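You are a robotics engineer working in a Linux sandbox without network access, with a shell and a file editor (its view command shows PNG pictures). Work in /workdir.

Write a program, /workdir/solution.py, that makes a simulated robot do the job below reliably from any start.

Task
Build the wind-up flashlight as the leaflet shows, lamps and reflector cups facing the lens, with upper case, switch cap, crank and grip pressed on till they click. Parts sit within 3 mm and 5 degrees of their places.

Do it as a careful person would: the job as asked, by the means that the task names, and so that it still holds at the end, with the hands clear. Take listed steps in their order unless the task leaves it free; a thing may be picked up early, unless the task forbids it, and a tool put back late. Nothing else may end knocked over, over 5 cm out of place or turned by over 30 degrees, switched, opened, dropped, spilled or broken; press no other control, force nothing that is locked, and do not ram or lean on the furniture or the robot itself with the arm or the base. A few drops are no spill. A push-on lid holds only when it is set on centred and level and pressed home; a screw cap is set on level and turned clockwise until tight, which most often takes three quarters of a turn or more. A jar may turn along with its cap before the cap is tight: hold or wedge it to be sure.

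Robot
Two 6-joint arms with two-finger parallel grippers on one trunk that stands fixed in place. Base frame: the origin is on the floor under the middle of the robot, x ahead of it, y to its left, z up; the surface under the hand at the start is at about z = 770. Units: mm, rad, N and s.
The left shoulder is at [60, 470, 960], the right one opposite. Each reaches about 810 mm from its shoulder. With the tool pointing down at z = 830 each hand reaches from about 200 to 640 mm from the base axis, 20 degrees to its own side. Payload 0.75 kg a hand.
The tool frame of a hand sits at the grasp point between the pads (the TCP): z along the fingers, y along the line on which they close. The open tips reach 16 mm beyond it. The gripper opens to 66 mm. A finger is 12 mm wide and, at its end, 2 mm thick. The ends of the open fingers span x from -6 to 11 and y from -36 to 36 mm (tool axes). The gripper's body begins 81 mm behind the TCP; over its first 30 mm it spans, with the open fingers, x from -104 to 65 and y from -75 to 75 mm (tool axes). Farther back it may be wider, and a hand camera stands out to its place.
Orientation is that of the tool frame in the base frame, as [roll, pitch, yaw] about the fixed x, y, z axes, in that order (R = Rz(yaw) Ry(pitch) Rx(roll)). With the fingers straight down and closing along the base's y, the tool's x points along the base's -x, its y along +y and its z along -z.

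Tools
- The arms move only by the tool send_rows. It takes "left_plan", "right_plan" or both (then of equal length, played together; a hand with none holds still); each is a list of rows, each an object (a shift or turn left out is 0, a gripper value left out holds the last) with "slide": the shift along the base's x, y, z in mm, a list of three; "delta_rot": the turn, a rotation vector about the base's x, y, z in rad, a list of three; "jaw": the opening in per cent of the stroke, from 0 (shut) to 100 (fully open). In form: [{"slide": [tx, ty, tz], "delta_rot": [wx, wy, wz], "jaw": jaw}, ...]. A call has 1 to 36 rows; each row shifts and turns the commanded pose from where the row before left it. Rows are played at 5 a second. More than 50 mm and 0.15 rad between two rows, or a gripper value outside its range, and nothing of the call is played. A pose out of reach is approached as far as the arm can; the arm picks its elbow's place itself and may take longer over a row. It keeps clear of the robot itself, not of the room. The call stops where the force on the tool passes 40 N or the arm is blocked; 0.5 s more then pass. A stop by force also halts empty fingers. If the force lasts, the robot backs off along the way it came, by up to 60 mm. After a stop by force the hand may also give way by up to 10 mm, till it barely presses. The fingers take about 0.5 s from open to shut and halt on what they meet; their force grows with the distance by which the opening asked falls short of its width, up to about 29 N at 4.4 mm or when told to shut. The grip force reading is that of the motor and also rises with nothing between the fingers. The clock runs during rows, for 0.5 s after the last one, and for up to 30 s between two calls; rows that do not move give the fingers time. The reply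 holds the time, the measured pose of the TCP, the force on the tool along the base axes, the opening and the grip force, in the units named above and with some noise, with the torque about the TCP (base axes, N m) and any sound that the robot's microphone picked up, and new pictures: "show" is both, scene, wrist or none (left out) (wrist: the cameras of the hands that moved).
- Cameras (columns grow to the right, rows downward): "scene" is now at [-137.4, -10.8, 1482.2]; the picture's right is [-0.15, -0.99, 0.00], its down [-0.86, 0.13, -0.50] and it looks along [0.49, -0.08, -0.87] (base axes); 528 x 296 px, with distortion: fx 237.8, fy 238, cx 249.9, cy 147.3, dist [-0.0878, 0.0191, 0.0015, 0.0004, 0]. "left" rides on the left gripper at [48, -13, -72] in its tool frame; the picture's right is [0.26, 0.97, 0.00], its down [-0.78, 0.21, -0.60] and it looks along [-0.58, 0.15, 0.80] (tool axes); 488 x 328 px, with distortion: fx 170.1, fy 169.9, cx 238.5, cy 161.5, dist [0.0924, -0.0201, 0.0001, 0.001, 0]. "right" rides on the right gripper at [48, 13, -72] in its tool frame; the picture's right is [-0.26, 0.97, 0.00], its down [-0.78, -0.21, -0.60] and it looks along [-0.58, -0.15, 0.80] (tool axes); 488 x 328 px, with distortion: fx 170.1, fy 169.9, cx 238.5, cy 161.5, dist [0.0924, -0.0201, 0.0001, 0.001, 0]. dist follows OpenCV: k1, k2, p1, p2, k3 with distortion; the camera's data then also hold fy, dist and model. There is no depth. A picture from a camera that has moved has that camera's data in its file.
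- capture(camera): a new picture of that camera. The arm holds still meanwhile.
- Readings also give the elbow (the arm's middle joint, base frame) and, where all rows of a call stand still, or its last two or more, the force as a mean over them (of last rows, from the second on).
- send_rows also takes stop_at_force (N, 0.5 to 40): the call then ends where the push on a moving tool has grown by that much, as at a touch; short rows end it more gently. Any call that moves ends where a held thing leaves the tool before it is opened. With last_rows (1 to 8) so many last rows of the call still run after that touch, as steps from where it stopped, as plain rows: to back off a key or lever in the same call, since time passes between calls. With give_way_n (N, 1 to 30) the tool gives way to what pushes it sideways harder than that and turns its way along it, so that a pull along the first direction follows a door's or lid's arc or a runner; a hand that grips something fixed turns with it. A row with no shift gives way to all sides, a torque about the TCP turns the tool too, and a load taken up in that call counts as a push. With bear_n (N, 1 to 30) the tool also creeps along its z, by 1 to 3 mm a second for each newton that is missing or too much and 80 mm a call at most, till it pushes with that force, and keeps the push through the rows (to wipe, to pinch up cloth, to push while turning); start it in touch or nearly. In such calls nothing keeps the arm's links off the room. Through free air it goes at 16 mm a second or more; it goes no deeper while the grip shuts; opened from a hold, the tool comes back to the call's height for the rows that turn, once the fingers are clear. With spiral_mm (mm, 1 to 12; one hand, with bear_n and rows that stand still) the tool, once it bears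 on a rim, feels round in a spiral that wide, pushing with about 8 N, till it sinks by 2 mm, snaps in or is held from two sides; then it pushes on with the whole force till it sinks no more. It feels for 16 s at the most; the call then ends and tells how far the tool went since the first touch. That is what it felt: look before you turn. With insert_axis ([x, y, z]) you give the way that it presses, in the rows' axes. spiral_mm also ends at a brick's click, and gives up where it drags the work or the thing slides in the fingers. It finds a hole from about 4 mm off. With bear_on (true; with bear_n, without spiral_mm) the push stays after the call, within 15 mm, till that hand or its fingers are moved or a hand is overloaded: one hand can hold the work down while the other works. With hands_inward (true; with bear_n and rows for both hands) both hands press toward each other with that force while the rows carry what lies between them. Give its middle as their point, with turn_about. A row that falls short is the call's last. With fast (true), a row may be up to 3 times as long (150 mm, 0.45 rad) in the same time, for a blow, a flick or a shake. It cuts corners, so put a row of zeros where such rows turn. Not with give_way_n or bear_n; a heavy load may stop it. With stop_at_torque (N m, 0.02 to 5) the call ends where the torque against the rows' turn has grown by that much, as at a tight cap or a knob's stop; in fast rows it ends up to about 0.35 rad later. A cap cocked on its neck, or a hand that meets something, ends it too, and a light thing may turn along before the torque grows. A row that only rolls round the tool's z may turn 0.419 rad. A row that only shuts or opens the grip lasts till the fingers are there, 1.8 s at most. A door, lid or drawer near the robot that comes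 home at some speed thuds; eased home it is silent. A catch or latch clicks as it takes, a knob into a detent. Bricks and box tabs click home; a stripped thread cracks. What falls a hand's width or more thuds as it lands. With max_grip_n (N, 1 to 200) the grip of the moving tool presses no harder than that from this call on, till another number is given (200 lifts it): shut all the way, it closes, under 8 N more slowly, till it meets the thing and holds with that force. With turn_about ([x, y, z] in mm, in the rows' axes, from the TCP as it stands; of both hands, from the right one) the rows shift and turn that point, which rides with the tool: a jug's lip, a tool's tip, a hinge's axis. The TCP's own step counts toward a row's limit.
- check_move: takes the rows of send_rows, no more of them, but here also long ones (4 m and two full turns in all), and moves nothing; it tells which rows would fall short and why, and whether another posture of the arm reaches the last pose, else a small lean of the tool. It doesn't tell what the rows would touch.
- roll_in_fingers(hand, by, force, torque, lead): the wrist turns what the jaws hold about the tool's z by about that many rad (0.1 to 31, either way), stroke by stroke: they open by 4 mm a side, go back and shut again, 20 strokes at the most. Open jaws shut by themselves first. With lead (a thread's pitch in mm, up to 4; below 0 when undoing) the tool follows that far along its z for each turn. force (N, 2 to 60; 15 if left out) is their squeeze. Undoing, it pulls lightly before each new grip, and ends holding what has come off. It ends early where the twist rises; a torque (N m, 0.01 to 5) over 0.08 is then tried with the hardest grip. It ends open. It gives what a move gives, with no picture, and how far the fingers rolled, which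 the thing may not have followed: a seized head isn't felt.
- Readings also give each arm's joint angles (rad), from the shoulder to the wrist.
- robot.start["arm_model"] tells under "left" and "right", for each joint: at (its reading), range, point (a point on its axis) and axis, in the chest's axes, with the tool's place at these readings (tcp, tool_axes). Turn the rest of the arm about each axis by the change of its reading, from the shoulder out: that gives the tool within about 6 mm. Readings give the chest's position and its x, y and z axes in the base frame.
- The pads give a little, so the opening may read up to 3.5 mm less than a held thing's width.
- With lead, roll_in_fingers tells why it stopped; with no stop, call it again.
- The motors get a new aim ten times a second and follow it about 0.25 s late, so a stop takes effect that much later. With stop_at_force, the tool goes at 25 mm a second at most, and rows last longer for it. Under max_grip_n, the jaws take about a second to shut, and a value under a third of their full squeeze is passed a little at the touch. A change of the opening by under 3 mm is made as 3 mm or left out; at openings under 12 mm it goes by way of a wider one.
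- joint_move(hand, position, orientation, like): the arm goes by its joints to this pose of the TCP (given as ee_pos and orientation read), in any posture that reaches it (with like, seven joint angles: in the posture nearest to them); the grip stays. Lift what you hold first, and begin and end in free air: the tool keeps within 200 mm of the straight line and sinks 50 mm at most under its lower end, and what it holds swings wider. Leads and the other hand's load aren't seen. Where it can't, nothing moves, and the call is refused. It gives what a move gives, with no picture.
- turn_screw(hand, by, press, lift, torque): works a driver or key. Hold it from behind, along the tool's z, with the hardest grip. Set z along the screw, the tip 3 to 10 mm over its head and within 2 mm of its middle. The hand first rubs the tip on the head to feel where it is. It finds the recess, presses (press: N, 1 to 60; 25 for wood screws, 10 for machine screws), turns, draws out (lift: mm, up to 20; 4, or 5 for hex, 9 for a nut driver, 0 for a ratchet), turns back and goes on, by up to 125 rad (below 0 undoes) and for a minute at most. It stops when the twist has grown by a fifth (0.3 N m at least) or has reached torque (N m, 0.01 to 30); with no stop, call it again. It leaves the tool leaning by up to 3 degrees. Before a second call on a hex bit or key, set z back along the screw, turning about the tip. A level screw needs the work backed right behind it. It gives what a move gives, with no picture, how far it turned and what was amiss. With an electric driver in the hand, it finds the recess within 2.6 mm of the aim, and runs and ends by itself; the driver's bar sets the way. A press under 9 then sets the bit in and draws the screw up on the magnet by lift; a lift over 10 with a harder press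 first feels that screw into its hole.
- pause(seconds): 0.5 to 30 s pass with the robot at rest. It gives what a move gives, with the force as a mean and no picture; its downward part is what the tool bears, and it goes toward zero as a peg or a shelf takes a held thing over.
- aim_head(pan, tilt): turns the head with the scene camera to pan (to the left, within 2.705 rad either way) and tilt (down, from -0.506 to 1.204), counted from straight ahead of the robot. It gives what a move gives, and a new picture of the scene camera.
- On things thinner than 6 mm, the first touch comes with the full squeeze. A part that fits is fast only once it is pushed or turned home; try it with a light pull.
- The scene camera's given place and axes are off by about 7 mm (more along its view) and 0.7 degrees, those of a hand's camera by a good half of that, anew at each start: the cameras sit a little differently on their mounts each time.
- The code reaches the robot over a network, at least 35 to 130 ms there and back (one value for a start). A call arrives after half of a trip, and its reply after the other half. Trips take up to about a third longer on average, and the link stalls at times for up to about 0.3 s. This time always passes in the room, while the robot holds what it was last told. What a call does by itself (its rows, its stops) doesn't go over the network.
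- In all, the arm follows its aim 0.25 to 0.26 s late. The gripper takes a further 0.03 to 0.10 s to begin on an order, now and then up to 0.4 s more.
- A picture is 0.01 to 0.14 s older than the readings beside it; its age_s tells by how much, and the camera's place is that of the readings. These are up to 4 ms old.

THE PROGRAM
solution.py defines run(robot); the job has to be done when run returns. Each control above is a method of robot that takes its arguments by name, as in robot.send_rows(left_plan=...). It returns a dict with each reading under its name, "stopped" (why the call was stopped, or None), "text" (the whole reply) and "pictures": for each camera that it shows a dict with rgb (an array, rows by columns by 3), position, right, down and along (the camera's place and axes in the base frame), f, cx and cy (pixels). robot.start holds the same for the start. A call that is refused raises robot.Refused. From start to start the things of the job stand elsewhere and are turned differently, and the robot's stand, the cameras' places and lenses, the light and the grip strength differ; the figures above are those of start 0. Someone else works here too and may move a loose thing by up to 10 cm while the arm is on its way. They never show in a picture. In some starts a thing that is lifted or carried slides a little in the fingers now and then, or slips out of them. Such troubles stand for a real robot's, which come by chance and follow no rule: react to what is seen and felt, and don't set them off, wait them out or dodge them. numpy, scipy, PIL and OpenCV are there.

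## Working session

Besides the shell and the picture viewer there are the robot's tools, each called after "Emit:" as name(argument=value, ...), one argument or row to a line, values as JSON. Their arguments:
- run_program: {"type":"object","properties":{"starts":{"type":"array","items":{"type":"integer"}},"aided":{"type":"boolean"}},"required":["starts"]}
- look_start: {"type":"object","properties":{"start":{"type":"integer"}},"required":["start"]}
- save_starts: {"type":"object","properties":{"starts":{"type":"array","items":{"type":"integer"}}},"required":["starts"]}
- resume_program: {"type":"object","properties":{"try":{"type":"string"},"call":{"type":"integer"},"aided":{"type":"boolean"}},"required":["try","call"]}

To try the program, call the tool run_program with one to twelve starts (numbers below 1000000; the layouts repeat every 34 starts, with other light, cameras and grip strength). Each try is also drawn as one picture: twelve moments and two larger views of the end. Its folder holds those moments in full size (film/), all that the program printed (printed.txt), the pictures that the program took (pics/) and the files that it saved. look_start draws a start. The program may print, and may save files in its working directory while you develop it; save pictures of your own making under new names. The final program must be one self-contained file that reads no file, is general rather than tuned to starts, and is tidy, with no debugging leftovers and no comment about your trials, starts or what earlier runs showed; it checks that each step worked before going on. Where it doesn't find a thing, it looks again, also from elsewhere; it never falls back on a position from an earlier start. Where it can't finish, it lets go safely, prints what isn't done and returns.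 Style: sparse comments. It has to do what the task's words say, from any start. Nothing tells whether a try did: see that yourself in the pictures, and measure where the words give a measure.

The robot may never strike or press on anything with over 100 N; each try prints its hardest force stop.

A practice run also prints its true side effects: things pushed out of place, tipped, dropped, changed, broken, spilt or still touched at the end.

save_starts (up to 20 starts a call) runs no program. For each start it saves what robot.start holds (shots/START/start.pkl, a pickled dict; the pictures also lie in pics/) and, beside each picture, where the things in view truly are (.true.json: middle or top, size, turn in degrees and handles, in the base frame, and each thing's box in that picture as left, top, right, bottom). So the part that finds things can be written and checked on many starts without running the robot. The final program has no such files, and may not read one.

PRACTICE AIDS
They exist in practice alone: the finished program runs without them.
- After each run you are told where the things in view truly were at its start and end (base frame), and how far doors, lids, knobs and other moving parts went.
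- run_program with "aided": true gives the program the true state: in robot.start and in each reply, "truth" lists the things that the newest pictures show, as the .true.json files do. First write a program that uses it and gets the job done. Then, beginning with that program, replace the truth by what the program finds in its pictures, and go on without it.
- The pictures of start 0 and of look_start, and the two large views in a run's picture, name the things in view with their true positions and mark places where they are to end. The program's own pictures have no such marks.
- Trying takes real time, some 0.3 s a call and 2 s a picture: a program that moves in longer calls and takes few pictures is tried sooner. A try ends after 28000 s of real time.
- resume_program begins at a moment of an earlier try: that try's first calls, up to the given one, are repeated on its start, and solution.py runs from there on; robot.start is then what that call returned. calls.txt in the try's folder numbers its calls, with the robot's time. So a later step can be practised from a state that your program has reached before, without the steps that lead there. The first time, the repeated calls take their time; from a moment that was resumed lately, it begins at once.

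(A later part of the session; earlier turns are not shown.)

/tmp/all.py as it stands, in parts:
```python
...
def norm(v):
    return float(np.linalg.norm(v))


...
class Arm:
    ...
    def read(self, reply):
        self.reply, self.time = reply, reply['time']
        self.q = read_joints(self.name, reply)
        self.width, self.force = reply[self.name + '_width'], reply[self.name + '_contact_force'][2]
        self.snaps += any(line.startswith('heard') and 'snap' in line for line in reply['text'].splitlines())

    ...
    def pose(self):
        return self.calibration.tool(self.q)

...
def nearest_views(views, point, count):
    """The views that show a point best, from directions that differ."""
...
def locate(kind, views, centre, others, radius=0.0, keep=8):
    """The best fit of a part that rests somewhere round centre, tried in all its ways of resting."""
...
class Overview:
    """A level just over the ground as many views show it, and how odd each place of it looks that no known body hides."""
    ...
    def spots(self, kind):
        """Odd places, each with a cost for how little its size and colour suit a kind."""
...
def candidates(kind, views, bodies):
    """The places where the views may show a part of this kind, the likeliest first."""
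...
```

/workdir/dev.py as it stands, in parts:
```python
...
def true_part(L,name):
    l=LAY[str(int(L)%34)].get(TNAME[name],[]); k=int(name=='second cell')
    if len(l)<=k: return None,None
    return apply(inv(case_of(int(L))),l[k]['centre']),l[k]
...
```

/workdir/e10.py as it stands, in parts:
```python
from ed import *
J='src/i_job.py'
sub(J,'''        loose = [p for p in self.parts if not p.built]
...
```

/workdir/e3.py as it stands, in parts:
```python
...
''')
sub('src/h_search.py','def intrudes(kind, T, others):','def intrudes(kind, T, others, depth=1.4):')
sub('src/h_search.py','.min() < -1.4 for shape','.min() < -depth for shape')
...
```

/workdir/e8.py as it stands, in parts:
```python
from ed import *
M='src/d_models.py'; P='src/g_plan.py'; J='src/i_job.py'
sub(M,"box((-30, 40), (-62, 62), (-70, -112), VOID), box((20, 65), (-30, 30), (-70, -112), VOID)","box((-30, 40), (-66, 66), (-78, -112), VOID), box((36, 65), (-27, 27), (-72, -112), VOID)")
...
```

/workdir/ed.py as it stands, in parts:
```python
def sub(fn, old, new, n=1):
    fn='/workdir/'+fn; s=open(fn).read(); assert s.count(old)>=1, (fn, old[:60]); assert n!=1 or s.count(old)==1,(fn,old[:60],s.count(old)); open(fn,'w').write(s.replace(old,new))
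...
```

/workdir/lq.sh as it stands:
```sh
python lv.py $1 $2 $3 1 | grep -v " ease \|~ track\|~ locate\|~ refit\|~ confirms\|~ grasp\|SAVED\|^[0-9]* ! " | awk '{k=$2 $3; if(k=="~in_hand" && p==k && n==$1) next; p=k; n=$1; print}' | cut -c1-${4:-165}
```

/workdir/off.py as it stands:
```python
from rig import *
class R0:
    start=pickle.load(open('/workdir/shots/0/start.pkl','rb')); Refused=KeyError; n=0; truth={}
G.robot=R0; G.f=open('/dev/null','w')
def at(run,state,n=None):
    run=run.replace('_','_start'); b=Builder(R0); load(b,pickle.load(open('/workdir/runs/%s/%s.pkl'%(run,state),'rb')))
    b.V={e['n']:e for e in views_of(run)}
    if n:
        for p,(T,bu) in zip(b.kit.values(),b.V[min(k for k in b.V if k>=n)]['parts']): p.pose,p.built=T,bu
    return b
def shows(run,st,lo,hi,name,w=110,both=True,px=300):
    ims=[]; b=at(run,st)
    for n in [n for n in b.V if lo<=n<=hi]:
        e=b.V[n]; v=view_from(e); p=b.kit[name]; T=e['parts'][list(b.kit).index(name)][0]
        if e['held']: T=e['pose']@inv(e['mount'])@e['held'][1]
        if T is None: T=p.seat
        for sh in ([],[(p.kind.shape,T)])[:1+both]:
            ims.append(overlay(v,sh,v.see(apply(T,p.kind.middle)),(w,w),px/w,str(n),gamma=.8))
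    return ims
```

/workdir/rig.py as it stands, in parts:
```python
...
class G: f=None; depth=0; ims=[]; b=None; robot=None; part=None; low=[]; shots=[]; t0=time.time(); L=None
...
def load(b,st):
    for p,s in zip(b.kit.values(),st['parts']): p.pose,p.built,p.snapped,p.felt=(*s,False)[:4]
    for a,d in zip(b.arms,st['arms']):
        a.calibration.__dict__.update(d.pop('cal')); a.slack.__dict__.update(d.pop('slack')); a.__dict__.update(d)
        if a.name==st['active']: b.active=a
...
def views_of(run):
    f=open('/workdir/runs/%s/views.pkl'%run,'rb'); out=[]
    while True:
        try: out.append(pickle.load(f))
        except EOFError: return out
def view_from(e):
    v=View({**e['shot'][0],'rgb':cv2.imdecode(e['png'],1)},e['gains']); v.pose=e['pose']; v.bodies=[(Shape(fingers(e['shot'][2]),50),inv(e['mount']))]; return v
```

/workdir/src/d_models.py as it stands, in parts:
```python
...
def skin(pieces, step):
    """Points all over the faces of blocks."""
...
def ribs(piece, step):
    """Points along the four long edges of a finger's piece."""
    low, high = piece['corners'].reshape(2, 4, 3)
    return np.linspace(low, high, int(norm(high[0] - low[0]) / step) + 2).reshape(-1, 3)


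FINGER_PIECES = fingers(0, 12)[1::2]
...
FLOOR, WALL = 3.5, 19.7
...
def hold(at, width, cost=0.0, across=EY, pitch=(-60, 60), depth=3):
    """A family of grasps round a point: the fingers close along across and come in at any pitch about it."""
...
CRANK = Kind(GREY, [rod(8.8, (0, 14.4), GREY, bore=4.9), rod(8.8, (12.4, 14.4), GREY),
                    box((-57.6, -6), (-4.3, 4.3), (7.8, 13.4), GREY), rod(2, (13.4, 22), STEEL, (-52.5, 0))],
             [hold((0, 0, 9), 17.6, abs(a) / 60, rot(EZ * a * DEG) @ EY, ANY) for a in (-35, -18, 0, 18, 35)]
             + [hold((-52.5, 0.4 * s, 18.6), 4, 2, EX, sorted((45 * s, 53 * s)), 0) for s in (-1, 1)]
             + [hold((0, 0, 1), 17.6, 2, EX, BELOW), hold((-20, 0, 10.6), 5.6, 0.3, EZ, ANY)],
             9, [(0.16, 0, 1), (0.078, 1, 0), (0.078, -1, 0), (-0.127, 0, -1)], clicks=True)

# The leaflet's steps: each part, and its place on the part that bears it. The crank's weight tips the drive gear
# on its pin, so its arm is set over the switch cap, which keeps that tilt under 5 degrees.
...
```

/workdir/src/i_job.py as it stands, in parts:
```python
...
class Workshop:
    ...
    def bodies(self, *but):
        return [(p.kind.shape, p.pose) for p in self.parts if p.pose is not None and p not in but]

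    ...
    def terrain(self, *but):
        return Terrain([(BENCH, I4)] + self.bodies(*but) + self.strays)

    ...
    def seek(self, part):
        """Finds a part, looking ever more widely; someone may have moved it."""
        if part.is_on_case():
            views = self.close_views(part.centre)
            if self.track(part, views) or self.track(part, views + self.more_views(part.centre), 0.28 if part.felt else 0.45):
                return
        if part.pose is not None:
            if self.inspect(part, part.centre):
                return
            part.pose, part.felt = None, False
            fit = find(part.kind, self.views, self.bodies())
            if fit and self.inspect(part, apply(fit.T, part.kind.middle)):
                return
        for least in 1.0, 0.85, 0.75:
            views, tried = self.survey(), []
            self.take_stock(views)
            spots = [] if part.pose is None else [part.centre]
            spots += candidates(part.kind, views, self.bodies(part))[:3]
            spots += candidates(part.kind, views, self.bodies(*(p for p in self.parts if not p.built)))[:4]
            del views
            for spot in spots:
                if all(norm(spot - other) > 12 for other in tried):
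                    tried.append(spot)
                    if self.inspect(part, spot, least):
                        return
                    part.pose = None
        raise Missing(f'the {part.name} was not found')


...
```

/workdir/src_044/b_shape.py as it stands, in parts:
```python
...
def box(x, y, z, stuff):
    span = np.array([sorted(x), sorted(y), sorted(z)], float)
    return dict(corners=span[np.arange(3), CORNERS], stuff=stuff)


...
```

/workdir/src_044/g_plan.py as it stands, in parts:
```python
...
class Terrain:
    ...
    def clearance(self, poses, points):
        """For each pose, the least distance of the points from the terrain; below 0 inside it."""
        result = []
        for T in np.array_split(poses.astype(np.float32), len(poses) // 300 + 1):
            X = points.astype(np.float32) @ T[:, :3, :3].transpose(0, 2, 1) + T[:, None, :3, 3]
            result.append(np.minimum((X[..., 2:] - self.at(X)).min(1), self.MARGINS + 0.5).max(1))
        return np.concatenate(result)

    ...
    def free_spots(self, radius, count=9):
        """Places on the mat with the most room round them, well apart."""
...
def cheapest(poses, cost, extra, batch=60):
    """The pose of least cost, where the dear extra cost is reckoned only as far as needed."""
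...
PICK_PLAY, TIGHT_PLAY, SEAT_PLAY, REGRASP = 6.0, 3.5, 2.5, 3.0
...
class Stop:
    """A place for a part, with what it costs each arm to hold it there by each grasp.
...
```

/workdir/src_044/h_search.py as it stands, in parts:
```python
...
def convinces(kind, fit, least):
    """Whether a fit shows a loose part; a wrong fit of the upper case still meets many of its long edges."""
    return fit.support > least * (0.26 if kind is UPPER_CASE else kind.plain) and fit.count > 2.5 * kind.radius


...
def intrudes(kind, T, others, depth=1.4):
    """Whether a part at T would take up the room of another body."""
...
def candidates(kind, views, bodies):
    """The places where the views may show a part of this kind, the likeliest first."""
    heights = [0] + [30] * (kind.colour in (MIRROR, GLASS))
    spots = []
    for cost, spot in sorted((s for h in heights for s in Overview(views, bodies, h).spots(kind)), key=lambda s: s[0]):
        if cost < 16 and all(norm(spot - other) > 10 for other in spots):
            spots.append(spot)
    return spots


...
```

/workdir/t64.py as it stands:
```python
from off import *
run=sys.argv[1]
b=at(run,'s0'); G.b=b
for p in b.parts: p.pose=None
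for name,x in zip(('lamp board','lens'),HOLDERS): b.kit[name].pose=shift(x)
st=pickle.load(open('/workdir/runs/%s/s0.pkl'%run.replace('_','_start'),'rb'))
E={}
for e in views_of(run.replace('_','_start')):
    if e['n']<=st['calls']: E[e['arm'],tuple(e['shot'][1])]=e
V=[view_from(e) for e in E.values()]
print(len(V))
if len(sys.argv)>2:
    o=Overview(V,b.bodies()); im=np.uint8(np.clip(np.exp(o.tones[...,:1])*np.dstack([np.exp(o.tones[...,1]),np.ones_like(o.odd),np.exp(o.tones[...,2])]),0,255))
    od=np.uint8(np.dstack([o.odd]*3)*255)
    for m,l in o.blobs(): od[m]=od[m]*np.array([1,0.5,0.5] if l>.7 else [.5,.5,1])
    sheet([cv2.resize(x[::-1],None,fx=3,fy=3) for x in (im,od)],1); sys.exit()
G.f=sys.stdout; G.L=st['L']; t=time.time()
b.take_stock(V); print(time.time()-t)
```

View /workdir/v/b.png

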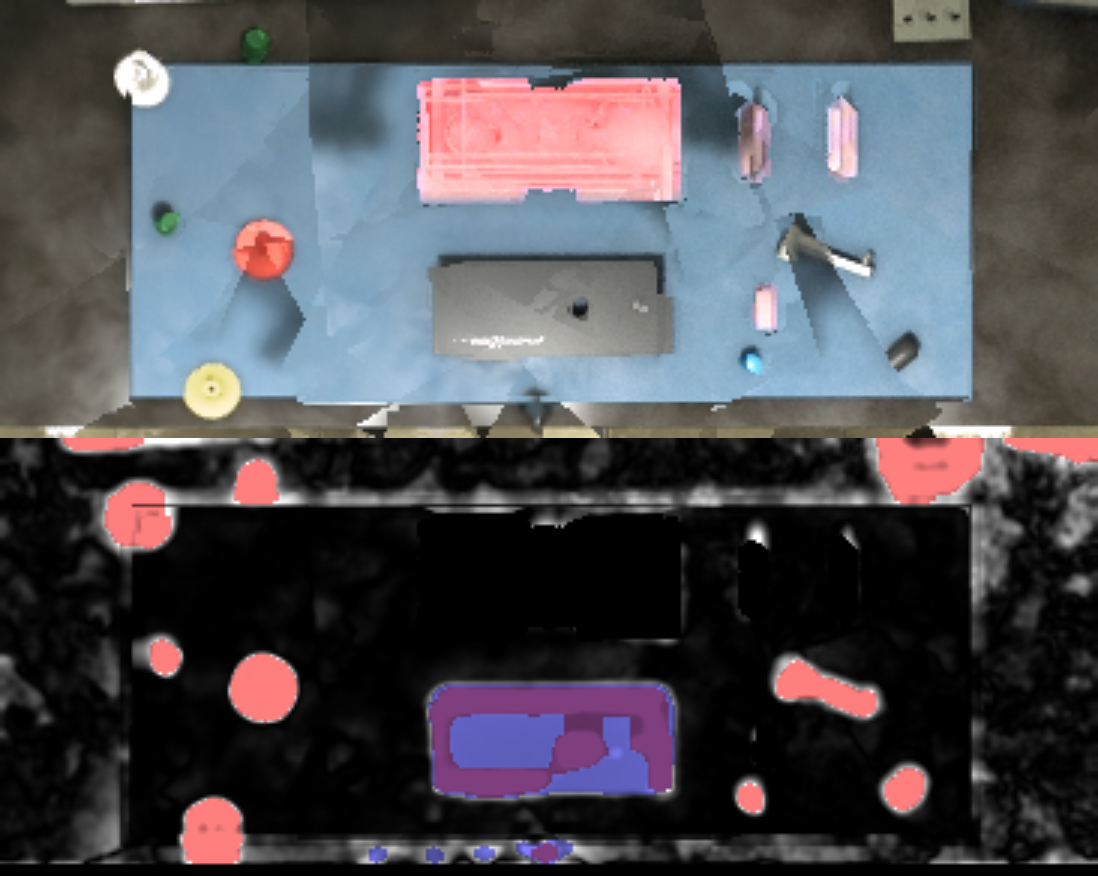

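```bash
cd /workdir && cat > t72.py <<'E'
exec(open('t64.py').read().split('if len(sys.argv)>2')[0])
G.f=sys.stdout
for p,s in zip(b.kit.values(),st['parts']): p.pose=s[0]
kind=REFLECTOR
bod=b.bodies(b.kit['reflector'])
for h in (0,30):
    o=Overview(V,bod,h)
    print(h); 
    for c,s in sorted(o.spots(kind),key=lambda s:s[0])[:8]: print('  %.1f'%c,s)
print(np.array(candidates(kind,V,bod)))
for c in ([250,76,-3],[252,72,-3]):
    c=np.array(c,float); near=nearest_views(V,c,3); print(len(near),[v.pose[:3,3] for v in near])
    if near:
        f=dev.locate(kind,near,c,[(BENCH,I4),(TABLE_TOP,I4)]+bod,12)
E
python t72.py 044_124
```

```text
18
0
  1.1 [253.    73.    -2.95]
  5.4 [334.    86.    -2.95]
  5.5 [-298.     91.     -2.95]
  10.1 [-280.     90.     -2.95]
  17.4 [ 52.   -76.     6.05]
  28.5 [ -44.   -182.     -2.95]
  32.5 [-115.   -183.     -2.95]
  43.0 [ -78.   -182.     -2.95]
30
  0.5 [-190.     66.     -2.95]
  0.6 [-38.    66.    -2.95]
  0.8 [344.    63.    -2.95]
  0.9 [-336.   -165.     -2.95]
  3.5 [-55.    30.     6.05]
  4.1 [ 333.   -180.     -2.95]
  4.4 [-184.     65.     -2.95]
  4.4 [-364.   -138.     -2.95]
[[-190.     66.     -2.95]
 [ -38.     66.     -2.95]
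 [ 344.     63.     -2.95]
 [-336.   -165.     -2.95]
 [ 253.     73.     -2.95]
 [ -55.     30.      6.05]
 [ 333.   -180.     -2.95]
 [-364.   -138.     -2.95]
 [ 334.     86.     -2.95]
 [-298.     91.     -2.95]
 [-254.     90.     -2.95]
 [ 222.     77.     -2.95]
 [-286.     69.     -2.95]
 [  72.   -183.     -2.95]
 [-280.     90.     -2.95]
 [  81.     25.      6.05]
 [  57.     86.     -2.95]
 [-131.     92.     -2.95]
 [  22.     31.      6.05]]
3 [array([187.45,   0.26, 191.61]), array([267.76, -50.99, 191.51]), array([202.41, -35.62, 179.6 ])]
   0   ~ locate reflector sup 0.48/0.32 n504 at 250.3,76.6,-2.7 t90 
3 [array([187.45,   0.26, 191.61]), array([267.76, -50.99, 191.51]), array([202.41, -35.62, 179.6 ])]
   0   ~ locate reflector sup 0.48/0.32 n504 at 250.3,76.7,-2.7 t90 
```

```bash
cd /workdir && cat ed.py && python - <<'E'
from ed import *
sub('src/h_search.py','''    heights = [0] + [30] * (kind.colour in (MIRROR, GLASS))
    spots = []
    for cost, spot in sorted((s for h in heights for s in Overview(views, bodies, h).spots(kind)), key=lambda s: s[0]):
        if cost < 16 and all(norm(spot - other) > 10 for other in spots):
            spots.append(spot)
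    return spots
''','''    ranked, spots = [], []
    for height in [0] + [30] * (kind.colour in (MIRROR, GLASS)):
        found = sorted(Overview(views, bodies, height).spots(kind), key=lambda s: s[0])
        ranked += [(cost + 2 * rank, spot) for rank, (cost, spot) in enumerate(found) if cost < 16]
    for _, spot in sorted(ranked, key=lambda s: s[0]):
        if all(norm(spot - other) > 10 for other in spots):
            spots.append(spot)
    return spots
''')
sub('src/h_search.py','''    return fit.support > least * (0.26 if kind is UPPER_CASE else kind.plain) and fit.count > 2.5 * kind.radius
''','''    plain = 0.26 if kind is UPPER_CASE else kind.plain
    return fit.support > least * plain and fit.count > 2.5 * kind.radius and not intrudes(kind, fit.T, KEEP_OUT, 6)
''')
E
cat > t73.py <<'E'
from off import *
for run in sys.argv[1:]:
    b=at(run,'s0'); G.b=b
    st=pickle.load(open('/workdir/runs/%s/s0.pkl'%run.replace('_','_start'),'rb'))
    E={}
    for e in views_of(run.replace('_','_start')):
        if e['n']<=st['calls']: E[e['arm'],tuple(e['shot'][1])]=e
    V=[view_from(e) for e in E.values()]
    p=b.kit['reflector']; t=true_part(st['L'],'reflector')[0]
    c=candidates(REFLECTOR,V,b.bodies(p))
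    r=[k for k,s in enumerate(c) if norm((s-t)[:2])<22]
    print(run,t,'rank',r,'found' if p.pose is not None and norm(p.centre-t)<5 else 'MISSED',flush=True)
E
python t73.py $(ls -d runs/0{39,41,44}_start* | sed 's/runs\///; s/start//') 2>&1 | tail -32
```

```text
def sub(fn, old, new, n=1):
    fn='/workdir/'+fn; s=open(fn).read(); assert s.count(old)>=1, (fn, old[:60]); assert n!=1 or s.count(old)==1,(fn,old[:60],s.count(old)); open(fn,'w').write(s.replace(old,new))
def between(fn, a, b, new):
    fn='/workdir/'+fn; s=open(fn).read(); i=s.index(a); j=s.index(b,i+1) if b else len(s); open(fn,'w').write(s[:i]+new+s[j:])
039_70 [171.  73.  -3.] rank [0] found
039_71 [273.  26.  15.] rank [10] MISSED
039_75 [270.  74.  -3.] rank [0] found
039_76 [ 257. -167.   15.] rank [0] MISSED
039_77 [241. -56.  15.] rank [0] MISSED
039_82 [87. 70. -3.] rank [1, 2] found
039_83 [  55. -116.   15.] rank [0] found
039_87 [248.  78.  -3.] rank [2] found
039_89 [163. -52.  15.] rank [0] found
039_97 [ 137. -150.   15.] rank [0, 7] found
041_103 [ 248. -123.   15.] rank [0] found
041_106 [170. -56.  15.] rank [0] found
041_107 [ 100. -160.   15.] rank [] MISSED
041_108 [293. -47.  12.] rank [0, 4] MISSED
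041_112 [151. -64.  15.] rank [0] found
041_113 [237.  22.  15.] rank [0, 12] found
041_115 [298.  -3.  12.] rank [1] MISSED
041_118 [305. -90.   2.] rank [0] found
041_119 [253.  73.  -3.] rank [1] found
041_120 [183. -65.  15.] rank [0] found
044_122 [108. -51.  15.] rank [0, 3] MISSED
044_124 [250.  76.  -3.] rank [1] MISSED
044_125 [250. -82.  15.] rank [0] MISSED
044_127 [271. -71.  15.] rank [5, 16] MISSED
044_128 [ 209. -149.   15.] rank [0] found
044_129 [165. -62.  15.] rank [0] found
044_130 [296.  35.  12.] rank [0, 4] found
044_133 [152. -62.  15.] rank [0] found
044_135 [100. -50.  15.] rank [0] found
044_153 [253.  73.  -3.] rank [0] found
```

```bash
cd /workdir && python - <<'E'
from ed import *
sub('src/d_models.py','''(-0.127, 0, -1)], clicks=True)
''','''(-0.127, 0, -1)], clicks=True)
CRANK.costs += 1.5 * (CRANK.grasps[:, 0, 0] < -0.5)  # with its arm toward the camera, its pitch hardly shows
''')
sub('src/i_job.py','''        for least in 1.0, 0.85, 0.75:
''','''        for least, count in (1.0, 3), (0.9, 5), (0.85, 7), (0.75, 4):
''')
sub('src/i_job.py','''candidates(part.kind, views, self.bodies(part))[:3]''','''candidates(part.kind, views, self.bodies(part))[:count]''')
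E
grep -n "==== " runs/044_start135/log.txt | tail -4; grep -n "==== " runs/044_start153/log.txt | tail -4
```

```text
1463: 671 ==== BUILD crank robot time 1368 real 1622 cpu 203 MB 346
1667: 784 ==== DONE crank@43.5,-0.2,53.4 t1 TRUE 44.0,0.0,54.0 t2 y90.0 mis 2.1,-0.6,1.2
1669: 784 ==== BUILD grip robot time 1593 real 1839 cpu 228 MB 346
1888: 902 ==== DONE grip@71.1,-1.0,64.5 t1 TRUE 71.0,0.0,64.0 t2 y36.0 mis 0.3,0.1,0.3
1591: 712 ==== BUILD crank robot time 1503 real 1772 cpu 229 MB 350
1875: 861 ==== DONE crank@42.4,-1.8,53.1 t1 TRUE 43.0,-2.0,54.0 t2 y88.0 mis 0.8,-1.4,2.2
1877: 861 ==== BUILD grip robot time 1794 real 2016 cpu 259 MB 350
2164:1006 ==== DONE grip@70.2,-5.2,65.1 t3 TRUE 70.0,-24.0,57.0 t12 y177.0 mis 0.2,-0.1,0.1
```

```bash
cd /workdir && sh lq.sh 044_153 861 1040 150
```

```text
861 < track True crank@42.4,-1.8,53.1 t1 TRUE 43.0,-2.0,54.0 t2 mis 0.8,-1.4,2.2
861 ==== DONE crank@42.4,-1.8,53.1 t1 TRUE 43.0,-2.0,54.0 t2 mis 0.8,-1.4,2.2
861 ==== BUILD grip robot time 1794 real 2016 cpu 259 MB 350
869 ~ inspect grip sup 0.12/0.18 n197 at 142.0,59.8,4.4 t104.5  TRUE 141.0,65.0,-2.0 t90
869 ~ right_way_round grip sup 0.29/0.18 n190 at 142.2,64.7,-1.5 t90 odds 0.23
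869 < inspect True grip@142.2,64.7,-1.5 t90 TRUE 141.0,65.0,-2.0 t90
869 > is_free . T(226.8,-85.5,7.3 l90)
876 < is_free True
876 > grasp right grip@142.2,64.7,-1.5 t90 T(-0.4,13.0,9.0 l90) 18.00 0.00
882 r lower 141.8,65.9,6.6 z 6.6|1 3.7|2 1.3|2 -1.0|2 -2.9|2 -3.6|2 > 142.0,66.2 w24.2
888 r grip 142.4,66.3,-3.9 z -3.9|6 > 142.4,66.3 w17.8
891 > put_down right T(226.8,-85.5,7.3 l90)
893 ~ in_hand grip sup 0.09/0.18 n50 at 220.4,-91.6,26.7 t90.4  TRUE 219.0,-91.0,27.0 t91
895 ~ in_hand grip sup 0.16/0.18 n50 at 218.9,-90.4,16.9 t90.0  TRUE 218.0,-90.0,17.0 t91
896 r lower 218.6,-90.4,12.8 z 12.8|2 10.1|2 7.9|1 5.3|2 5.0|5 5.0|7 > 219.1,-90.1 w17.8
903 r grip 218.9,-90.1,4.9 z 4.9|1 > 218.9,-90.1 w24.8
914 ~ inspect grip sup 0.24/0.18 n182 at 219.9,-90.4,7.3 t90.0  TRUE 219.0,-90.0,7.0 t90
914 ~ right_way_round grip sup 0.25/0.18 n182 at 219.8,-90.4,7.3 t90 odds 0.28
914 < inspect True grip@219.8,-90.4,7.3 t90 TRUE 219.0,-90.0,7.0 t90
914 > grasp right grip@219.8,-90.4,7.3 t90 T(-10.0,0.0,17.8 l53) 14.60 0.00
920 r lower 220.2,-89.6,14.2 z 14.2|1 11.8|-0 9.2|1 7.9|2 4.8|3 > 221.6,-90.1 w20.2
928 r grip 220.5,-90.2,5.3 z 5.3|2 > 220.5,-90.2 w13.9
933 ~ in_hand grip sup 0.34/0.18 n58 at 68.1,-1.3,99.9 t1.2  TRUE 67.0,-2.0,100.0 t2
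935 ~ in_hand grip sup 0.36/0.18 n59 at 72.0,-4.8,80.0 t0.0  TRUE 72.0,-5.0,80.0 t1
935 > descend right 8.0,-0.1,19.5 70.2,-3.8,56.0 0.00
938 r lower 70.1,-1.9,72.7 z 72.7|1 72.3|2 72.0|2 70.8|4 70.7|5 70.4|6 > 71.3,0.1 w13.9
944 r feel_round 71.8,2.6,70.2 z 70.2|6 > 71.8,2.6 w13.9 the right tool went since the first touch: [2.4, 0.0, -0.4]
944 < descend False
953 ~ in_hand grip sup 0.36/0.18 n59 at 69.9,-5.5,96.3 t1.0  TRUE 70.0,-6.0,96.0 t1
955 ~ in_hand grip sup 0.37/0.18 n57 at 70.7,-1.5,81.4 t0.9  TRUE 70.0,-2.0,81.0 t1
955 > descend right 7.9,-0.1,19.5 70.7,-2.2,56.1 0.00
962 r lower 69.7,0.2,73.0 z 73.0|1 71.7|3 71.6|3 71.5|6 > 70.8,0.7 w13.9
966 r feel_round 61.8,-0.7,71.9 z 71.9|8 > 61.8,-0.7 w13.9 the right tool went since the first touch: [-1.7, 8.8, 0.3]
966 < descend False
973 ~ in_hand grip sup 0.36/0.18 n57 at 72.1,-2.4,92.2 t0.9  TRUE 72.0,-3.0,92.0 t0
975 ~ in_hand grip sup 0.31/0.18 n57 at 69.4,-6.9,82.2 t1.9  TRUE 69.0,-7.0,82.0 t1
975 > descend right 7.9,-0.2,19.4 70.2,-5.1,56.1 0.00
982 r lower 69.0,-2.6,71.9 z 71.9|3 71.6|2 70.9|4 70.5|5 70.4|6 > 71.7,-2.2 w13.9
987 r feel_round 73.4,-6.2,63.0 z 63.0|1 > 73.4,-6.2 w13.9 the right tool went since the first touch: [-4.1, -1.5, -7.4] | stopped in row 2 (right han
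987 < descend True
988 r push 74.2,-8.5,60.9 z 60.9|11 60.8|11 59.8|19 59.4|19 54.8|19 55.9|7 > 71.0,-17.6 w14.0 heard: snap
993 < push True
996 r grip 73.0,-17.6,54.4 z 54.4|2 > 73.0,-17.6 w18.1
1006 < track False grip@70.2,-5.2,65.1 t3 TRUE 70.0,-24.0,57.0 t12 mis 0.2,-0.1,0.1
1006 ==== DONE grip@70.2,-5.2,65.1 t3 TRUE 70.0,-24.0,57.0 t12 mis 0.2,-0.1,0.1
1006 > rest_crank
1012 ~ rest_crank crank sup 0.28/0.24 n609 at 43.8,-13.1,51.7 t10.0  TRUE 43.0,-13.0,51.0 t12
1012 > swing_crank 0.39
1012 > grasp right grip@70.6,-25.6,59.1 t10 T(4.6,0.0,21.7 l23) 14.60
1019 r lower 71.0,-24.4,67.0 z 67.0|1 66.0|2 63.2|1 63.3|2 58.7|0 58.5|1 58.1|1 > 70.1,-24.1 w20.8
1026 r grip 69.9,-24.3,57.7 z 57.7|2 > 69.9,-24.3 w13.8
1028 r step 66.2,-19.5,64.6 z 64.6|0 > 66.2,-19.5 w13.8
1030 r step 68.8,-9.2,64.2 z 64.2|5 > 68.8,-9.2 w13.8
1032 r step 70.0,0.4,65.0 z 65.0|0 > 70.0,0.4 w13.8
1034 r step 71.0,1.2,63.9 z 63.9|2 > 71.0,1.2 w13.8
1035 r grip 71.4,0.3,61.9 z 61.9|-2 > 71.4,0.3 w20.8
```

```bash
cd /workdir && sh lq.sh 044_135 784 910 150
```

```text
784 < track True crank@43.5,-0.2,53.4 t1 TRUE 44.0,0.0,54.0 t2 mis 2.1,-0.6,1.2
784 ==== DONE crank@43.5,-0.2,53.4 t1 TRUE 44.0,0.0,54.0 t2 mis 2.1,-0.6,1.2
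784 ==== BUILD grip robot time 1593 real 1839 cpu 228 MB 346
791 ~ inspect grip sup 0.07/0.18 n193 at 236.8,-181.2,5.5 t96.6  TRUE 235.0,-181.0,-2.0 t90
791 ~ right_way_round grip sup 0.26/0.18 n179 at 235.2,-181.8,-1.3 t90 odds 0.01
797 ~ right_way_round grip sup 0.26/0.18 n367 at 235.1,-181.7,-1.3 t90 odds 0.24
797 < inspect True grip@235.1,-181.7,-1.3 t90 TRUE 235.0,-181.0,-2.0 t90
797 > is_free . T(228.0,-90.0,7.3 l90)
805 < is_free True
805 > grasp right grip@235.1,-181.7,-1.3 t90 T(-12.4,0.0,5.7 l75) 14.60 0.00
814 r lower 234.7,-183.1,4.9 z 4.9|2 2.2|3 0.2|2 -1.9|2 -4.3|2 > 235.5,-183.9 w20.3
822 r grip 235.0,-183.8,-4.3 z -4.3|1 > 235.0,-183.8 w14.0
825 > put_down right T(228.0,-90.0,7.3 l90)
827 ~ in_hand grip sup 0.12/0.18 n49 at 218.9,-89.7,31.1 t90.1  TRUE 219.0,-89.0,31.0 t90
829 ~ in_hand grip sup 0.15/0.18 n49 at 218.8,-89.4,17.4 t90.1  TRUE 219.0,-89.0,17.0 t90
830 r lower 216.9,-89.8,12.6 z 12.6|2 10.1|2 7.0|2 5.5|2 4.9|4 4.8|8 > 216.2,-88.8 w13.6
837 r grip 216.1,-89.0,4.8 z 4.8|0 > 216.1,-89.0 w21.6
849 ~ inspect grip sup 0.28/0.18 n180 at 218.7,-90.4,8.0 t89.9  TRUE 218.0,-90.0,7.0 t90
849 ~ right_way_round grip sup 0.28/0.18 n180 at 218.7,-90.3,7.8 t90 odds 0.35
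849 < inspect True grip@218.7,-90.3,7.8 t90 TRUE 218.0,-90.0,7.0 t90
849 > grasp left grip@218.7,-90.3,7.8 t90 T(-9.5,0.0,18.4 l45) 14.60 0.00
857 l lower 219.5,-91.0,14.2 z 14.2|2 13.2|2 10.3|2 7.2|2 5.6|2 > 220.1,-91.2 w20.9
862 l grip 220.4,-90.9,5.6 z 5.6|3 > 220.4,-90.9 w13.9
867 ~ in_hand grip sup 0.26/0.18 n58 at 70.7,1.2,95.1 t0.8  TRUE 71.0,2.0,95.0 t1
869 ~ in_hand grip sup 0.26/0.18 n57 at 71.6,-1.6,77.7 t1.4  TRUE 72.0,-1.0,77.0 t2
869 > descend left -6.5,-0.0,19.8 72.0,-0.9,55.0 -0.00
872 l lower 74.6,-1.4,71.6 z 71.6|2 71.1|2 69.0|2 65.5|2 63.9|3 63.4|4 63.0|5 62.5|6 > 76.2,-2.8 w13.9
879 < descend True
880 l push 76.9,-2.7,62.0 z 62.0|10 61.3|13 61.2|14 59.9|21 60.7|5 > 76.3,-2.5 w13.7 heard: snap
884 < push True
886 l grip 74.8,-2.5,58.3 z 58.3|1 > 74.8,-2.5 w17.6
902 < track True grip@71.1,-1.0,64.5 t1 TRUE 71.0,0.0,64.0 t2 mis 0.3,0.1,0.3
902 ==== DONE grip@71.1,-1.0,64.5 t1 TRUE 71.0,0.0,64.0 t2 mis 0.3,0.1,0.3
902 > rest_crank
909 ~ rest_crank crank sup 0.30/0.24 n633 at 43.1,-0.6,53.5 t1.2  TRUE 43.0,0.0,54.0 t2
909 PRINT The flashlight is built.
909 > withdraw
```

```bash
cd /workdir && cat src/*.py > v/all.py && python lint.py v/all.py; awk 'length>130 {print FILENAME": "FNR": "length}' src/*.py; cat src/e_kinematics.py
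```

```text
unused ['run'] []
long [533, 626, 1082]
src/b_shape.py: 77: 131
src/c_view.py: 92: 133
src/d_models.py: 30: 137
src/d_models.py: 52: 133
src/d_models.py: 123: 137
src/d_models.py: 141: 134
src/g_plan.py: 34: 145
src/g_plan.py: 75: 132
src/g_plan.py: 132: 134
src/h_search.py: 175: 134
src/i_job.py: 139: 135
src/i_job.py: 597: 133


# ---------------------------------------------------------------- kinematics

JOINTS = [0, 1, 3, 4, 5, 6]
LOWEST = np.array([-3.05, -1.81, 0.035, -3.05, -1.83, -3.05])
HIGHEST = np.array([3.05, 1.22, 3.10, 3.05, 2.19, 3.05])
ELBOW, FOREARM, HAND = np.array([59.6, 0, 300]), 300.0, 199.8
UPPER, KINK = norm(ELBOW), np.arctan2(ELBOW[0], ELBOW[2])
DOWN, MAT_LEVER = np.diag([-1.0, 1, -1]), 250.0


def shoulder(side):
    return np.array([60.0, -470 * side, 960])


def chain(side, q):
    """The frames of the six joints and of the tool, and the Jacobian. side: 1 right, -1 left."""
    axes = [EZ * side, EY, EY, EZ * side, EY, EZ * side]
    T, frames = shift(*shoulder(side)), []
    for axis, a, link in zip(axes, q, (0, ELBOW, 0, EZ * FOREARM, 0, EZ * HAND)):
        frames.append(T @ turn(axis * a))
        T = frames[-1] @ frame(None, link)
    frames = np.array(frames + [T])
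    axes = np.einsum('nij,nj->ni', frames[:6, :3, :3], axes)
    return frames, np.c_[np.cross(axes, T[:3, 3] - frames[:6, :3, 3]), axes].T


def forward(side, q):
    """The tool's pose for one or many sets of joint angles."""
    a = np.reshape(q, (-1, 6)) * [side, 1, 1, side, 1, side]
    upper = Rotation.from_euler('ZY', a[:, :2])
    fore = upper * Rotation.from_euler('Y', a[:, 2:3])
    hand = fore * Rotation.from_euler('ZYZ', a[:, 3:])
    T = np.tile(np.eye(4), (len(a), 1, 1))
    T[:, :3, :3] = hand.as_matrix()
    T[:, :3, 3] = shoulder(side) + upper.apply(ELBOW) + fore.apply(EZ * FOREARM) + hand.apply(EZ * HAND)
    return T.reshape(np.shape(q)[:-1] + (4, 4))


def backward(side, T):
    """Joint angles for one or many tool poses, and the distances from the shoulder to the wrist."""
    R = T[..., :3, :3]
    w = T[..., :3, 3] - HAND * R[..., 2] - shoulder(side)
    waist, out, far = np.arctan2(w[..., 1], w[..., 0]), np.hypot(w[..., 0], w[..., 1]), np.linalg.norm(w, axis=-1)
    span, line = np.minimum(far, 600), np.arctan2(out, w[..., 2])
    a, b = (line + s * np.arccos(np.clip((near ** 2 + span ** 2 - other ** 2) / (2 * near * span), -1, 1))
            for s, near, other in ((-1, UPPER, FOREARM), (1, FOREARM, UPPER)))
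    c, s, cb, sb = np.cos(waist), np.sin(waist), np.cos(b), np.sin(b)
    M = np.moveaxis(np.array([[c * cb, s * cb, -sb], [-s, c, 0 * c], [c * sb, s * sb, cb]]), (0, 1), (-2, -1)) @ R
    q = [side * waist, a - KINK, b - a + KINK, side * np.arctan2(M[..., 1, 2], M[..., 0, 2]),
         np.arccos(np.clip(M[..., 2, 2], -1, 1)), side * np.arctan2(M[..., 2, 1], -M[..., 2, 0])]
    return np.stack(q, -1), far


def read_joints(name, reply):
    """The coarse joint readings, refined by the finer reading of the tool's place."""
    side = 1 if name == 'right' else -1
    q = np.array(reply[name + '_joint angles'])[JOINTS]
    frames, J = chain(side, q)
    T = frame(Rotation.from_euler('xyz', reply[name + '_orientation']).as_matrix(), reply[name + '_ee_pos'])
    w = np.repeat([0.07, 0.0012], 3) ** -2.0
    return q + np.linalg.solve(J.T @ (w[:, None] * J) + np.eye(6) / 0.0005 ** 2, J.T @ (w * gap(T, frames[6])))


class Calibration:
    """What the readings of one arm miss, learnt from its pictures of the bench by a Kalman filter."""
    OFFSET, LOCAL, FLANGE, BASE = slice(0, 6), slice(6, 12), slice(12, 18), slice(18, 21)
    SIGMA = np.r_[0.02, 0.015, 0.015, [0.035] * 3, [0.001] * 3, [0.002] * 3, [0.5] * 3, [0.004] * 3, 12, 12, 1]

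    def __init__(self, side):
        self.side, self.error, self.doubt = side, np.zeros(21), np.diag(self.SIGMA ** 2)
        self.error[self.FLANGE][:3] = 3.4, 0, -1.0
        self.last, self.room = None, I4

    def flange(self):
        return nudge(np.eye(4), self.error[self.FLANGE])

    def tool(self, q, about=None):
        """The true pose of the tool over the bench at readings q; with about, also how that point moves with the errors."""
        e = self.error
        frames, J = chain(self.side, q + e[self.OFFSET] + e[self.LOCAL])
        T = self.room @ shift(*e[self.BASE]) @ frames[6] @ self.flange()
        if about is None:
            return T
        H = np.c_[J, J, np.kron(np.eye(2), frames[6, :3, :3]), np.eye(6, 3)]
        H[:3] += np.cross(H[3:].T, apply(inv(self.room), about) - frames[6, :3, 3] - e[self.BASE]).T
        return T, np.kron(np.eye(2), self.room[:3, :3]) @ H

    def rough_joints(self, T):
        q, far = backward(self.side, shift(*-self.error[self.BASE]) @ inv(self.room) @ T @ inv(self.flange()))
        return q - self.error[self.OFFSET], far

    def joints(self, T):
        q = self.rough_joints(T)[0]
        for _ in range(3):
            q = q + wrap(self.rough_joints(T)[0] - self.rough_joints(self.tool(q))[0])
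        return q

    def loosen(self, mm):
        """Allows for the mat, which lies loose, having been pushed and turned by about so much."""
        lever = inv(self.room)[:3, 3] - shoulder(self.side) - self.error[self.BASE]
        ways = np.zeros((21, 3))
        ways[self.BASE] = np.c_[EX, EY, np.cross(lever, EZ) / MAT_LEVER]
        ways[0, 2] = self.side / MAT_LEVER
        self.doubt = self.doubt + mm ** 2 * ways @ ways.T

    def expect(self, q, about):
        """The tool's pose at q and its covariance about a point. Local errors fade as the joints move."""
        if self.last is not None:
            keep = np.ones(21)
            keep[self.LOCAL] = np.exp(-np.abs(q - self.last) / 0.3 - norm(q - self.last) / 0.8 - 0.02)
            self.error *= keep
            self.doubt = self.doubt * np.outer(keep, keep) + np.diag((1 - keep ** 2) * self.SIGMA ** 2)
        self.last = q
        T, H = self.tool(q, about)
        return T, H @ self.doubt @ H.T + np.diag([0.15] * 3 + [0.001] * 3) ** 2

    def learn(self, q, about, T, doubt):
        """Takes in the tool's pose T at q with its covariance, as found by a fit that began with expect()."""
        for turn_no in range(2):
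            guess, H = self.tool(q, about)
            if not turn_no:
                before = H @ self.doubt @ H.T + np.diag([0.15] * 3 + [0.001] * 3) ** 2
                gain = self.doubt @ H.T @ inv(before)
            lever = shift(*apply(inv(T), about))
            self.error = self.error + gain @ gap(T @ lever, guess @ lever)
        self.doubt = self.doubt - gain @ (before - doubt) @ gain.T
```

```bash
cd /workdir && awk 'length>128 {print FILENAME":"FNR": "$0}' src/*.py; awk 'length>120' src/*.py | wc -l
```

```text
src/b_shape.py:77:         rods = np.max([out - self.radius, np.where(self.bore > 0, self.bore - out, -np.inf), np.abs(local[..., 2]) - self.half], 0)
src/c_view.py:92:             glare = np.clip((self.fine[::self.ZOOM, ::self.ZOOM, :2].min(-1) - 215.0) / 30, 0, 0.9) * (stuff in (YELLOW, WHITE, RED))
src/d_models.py:30: TIPS = np.vstack([skin(FINGER_PIECES[:1], 4.0), skin(FINGER_PIECES[1:], 18.0), ribs(FINGER_PIECES[0], 2.0), ribs(FINGER_PIECES[1], 3.0)])
src/d_models.py:52:         pieces += [box(x, (s * 20.7, s * 27), (FLOOR, 17.6), ORANGE) for x in ((46.3, 48.3), (52.3, 54.3), (67.3, 69.2), (73.2, 75))]
src/d_models.py:123:     holds += [hold((0, y, z), 2 * half, cost + abs(y) / 30, EX, (-67.5, 67.5)) for y in (-14, 0, 14) for z, cost in ((24, 0), (28, 0.5))]
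src/d_models.py:141:               [hold((0, 0, 10), 24, 0, pitch=ANY), hold((0, 0, 12), 24, 0.6), hold((0, 0, 18.5), 8.6, 0.5), hold((0, 0, 21), 8.6, 1)],
src/g_plan.py:34:         self.heights = np.stack([cv2.dilate(height, cv2.getStructuringElement(cv2.MORPH_ELLIPSE if r < 10 else cv2.MORPH_RECT, (2 * r + 1,) * 2))
src/g_plan.py:75:     balls = np.array([[0, 45, -87, 52], [0, -45, -87, 52], [-130, 0, -94, 10], [62, 0, -96, 20], [0, 0, -187, 60], [3, 0, -30, 71]])
src/g_plan.py:132:     return cheapest(np.vstack(poses), np.concatenate(costs), lambda T: np.where(terrain.clearance(lower @ T, points) > 14, 0, np.inf))
src/g_plan.py:242:     stops = [Stop(arms, part.kind, [(part.pose, 0)], TIGHT_PLAY if graze else PICK_PLAY), Stop(arms, part.kind, goals, SEAT_PLAY)]
src/h_search.py:175:         mixed = colour - table - np.clip((colour - table) @ (mat - table) / norm(mat - table) ** 2, 0, 1.1)[..., None] * (mat - table)
src/i_job.py:139:             target, wish = np.array([[x, y, 0], wish]) * mirror + self.random.normal(size=(2, 3)) * [[20, 20, 0], [0.3, 0.3, 0]] * vary
src/i_job.py:597:         hanging = [(shift(z=z) @ set_down(part.kind, R, spot), 6 + z / 2) for spot in terrain.free_spots(20) for z in (0, 4, 10, 18)]
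45
```

```bash
cd /workdir && python - <<'E'
from ed import *
sub('src/b_shape.py','''        rods = np.max([out - self.radius, np.where(self.bore > 0, self.bore - out, -np.inf), np.abs(local[..., 2]) - self.half], 0)
''','''        in_bore = np.where(self.bore > 0, self.bore - out, -np.inf)
        rods = np.max([out - self.radius, in_bore, np.abs(local[..., 2]) - self.half], 0)
''')
sub('src/c_view.py','''            glare = np.clip((self.fine[::self.ZOOM, ::self.ZOOM, :2].min(-1) - 215.0) / 30, 0, 0.9) * (stuff in (YELLOW, WHITE, RED))
''','''            light = self.fine[::self.ZOOM, ::self.ZOOM, :2].min(-1)
            glare = np.clip((light - 215.0) / 30, 0, 0.9) * (stuff in (YELLOW, WHITE, RED))
''')
sub('src/d_models.py','''TIPS = np.vstack([skin(FINGER_PIECES[:1], 4.0), skin(FINGER_PIECES[1:], 18.0), ribs(FINGER_PIECES[0], 2.0), ribs(FINGER_PIECES[1], 3.0)])
''','''TIPS = np.vstack([skin(FINGER_PIECES[:1], 4.0), skin(FINGER_PIECES[1:], 18.0),
                  ribs(FINGER_PIECES[0], 2.0), ribs(FINGER_PIECES[1], 3.0)])
''')
sub('src/d_models.py','''        pieces += [box(x, (s * 20.7, s * 27), (FLOOR, 17.6), ORANGE) for x in ((46.3, 48.3), (52.3, 54.3), (67.3, 69.2), (73.2, 75))]
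''','''        pieces += [box(x, (s * 20.7, s * 27), (FLOOR, 17.6), ORANGE)
                   for x in ((46.3, 48.3), (52.3, 54.3), (67.3, 69.2), (73.2, 75))]
''')
sub('src/d_models.py','''EX, (-67.5, 67.5)) for y in (-14, 0, 14) for z, cost in ((24, 0), (28, 0.5))]
''','''EX, (-67.5, 67.5))
              for y in (-14, 0, 14) for z, cost in ((24, 0), (28, 0.5))]
''')
sub('src/d_models.py','''hold((0, 0, 12), 24, 0.6), hold((0, 0, 18.5), 8.6, 0.5), hold((0, 0, 21), 8.6, 1)],
              5.1, [EZ, EX], spins=True)''','''hold((0, 0, 12), 24, 0.6),
               hold((0, 0, 18.5), 8.6, 0.5), hold((0, 0, 21), 8.6, 1)], 5.1, [EZ, EX], spins=True)''')
sub('src/g_plan.py','''        self.heights = np.stack([cv2.dilate(height, cv2.getStructuringElement(cv2.MORPH_ELLIPSE if r < 10 else cv2.MORPH_RECT, (2 * r + 1,) * 2))
                                 for r in self.MARGINS], -1)
''','''        kernels = [cv2.getStructuringElement(cv2.MORPH_ELLIPSE if r < 10 else cv2.MORPH_RECT, (2 * r + 1,) * 2)
                   for r in self.MARGINS]
        self.heights = np.stack([cv2.dilate(height, kernel) for kernel in kernels], -1)
''')
sub('src/g_plan.py','''[-130, 0, -94, 10], [62, 0, -96, 20], [0, 0, -187, 60], [3, 0, -30, 71]])''','''[-130, 0, -94, 10],
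                      [62, 0, -96, 20], [0, 0, -187, 60], [3, 0, -30, 71]])''')
sub('src/g_plan.py','''    return cheapest(np.vstack(poses), np.concatenate(costs), lambda T: np.where(terrain.clearance(lower @ T, points) > 14, 0, np.inf))
''','''    return cheapest(np.vstack(poses), np.concatenate(costs),
                    lambda T: np.where(terrain.clearance(lower @ T, points) > 14, 0, np.inf))
''')
sub('src/g_plan.py','''TIGHT_PLAY if graze else PICK_PLAY), Stop(arms, part.kind, goals, SEAT_PLAY)]''','''TIGHT_PLAY if graze else PICK_PLAY),
             Stop(arms, part.kind, goals, SEAT_PLAY)]''')
sub('src/h_search.py','''        mixed = colour - table - np.clip((colour - table) @ (mat - table) / norm(mat - table) ** 2, 0, 1.1)[..., None] * (mat - table)
''','''        share = np.clip((colour - table) @ (mat - table) / norm(mat - table) ** 2, 0, 1.1)
        mixed = colour - table - share[..., None] * (mat - table)
''')
sub('src/i_job.py','''            target, wish = np.array([[x, y, 0], wish]) * mirror + self.random.normal(size=(2, 3)) * [[20, 20, 0], [0.3, 0.3, 0]] * vary
''','''            change = self.random.normal(size=(2, 3)) * [[20, 20, 0], [0.3, 0.3, 0]] * vary
            target, wish = np.array([[x, y, 0], wish]) * mirror + change
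''')
sub('src/i_job.py','''6 + z / 2) for spot in terrain.free_spots(20) for z in (0, 4, 10, 18)]''','''6 + z / 2)
                   for spot in terrain.free_spots(20) for z in (0, 4, 10, 18)]''')
E
cat > mk.sh <<'E'
cd /workdir; { echo '"""Builds the wind-up flashlight: it finds the parts by fitting solid models to the hand cameras'"'"' pictures,'; echo 'plans grasps and regrasps, sets each part in by sight and touch, and looks whether it sits before going on."""'; cat src/*.py; } > ${1:-solution.py}; python lint.py ${1:-solution.py}
E
cp solution.py stub.py; sh mk.sh; head -8 solution.py; python -c "
import time; t=time.time(); import solution; print(time.time()-t)"; cp -r src src_045
```

```text
unused ['run'] []
long []
"""Builds the wind-up flashlight: it finds the parts by fitting solid models to the hand cameras' pictures,
plans grasps and regrasps, sets each part in by sight and touch, and looks whether it sits before going on."""
from contextlib import suppress
from copy import copy, deepcopy
from itertools import islice

import cv2
import numpy as np
1.5730681419372559
```

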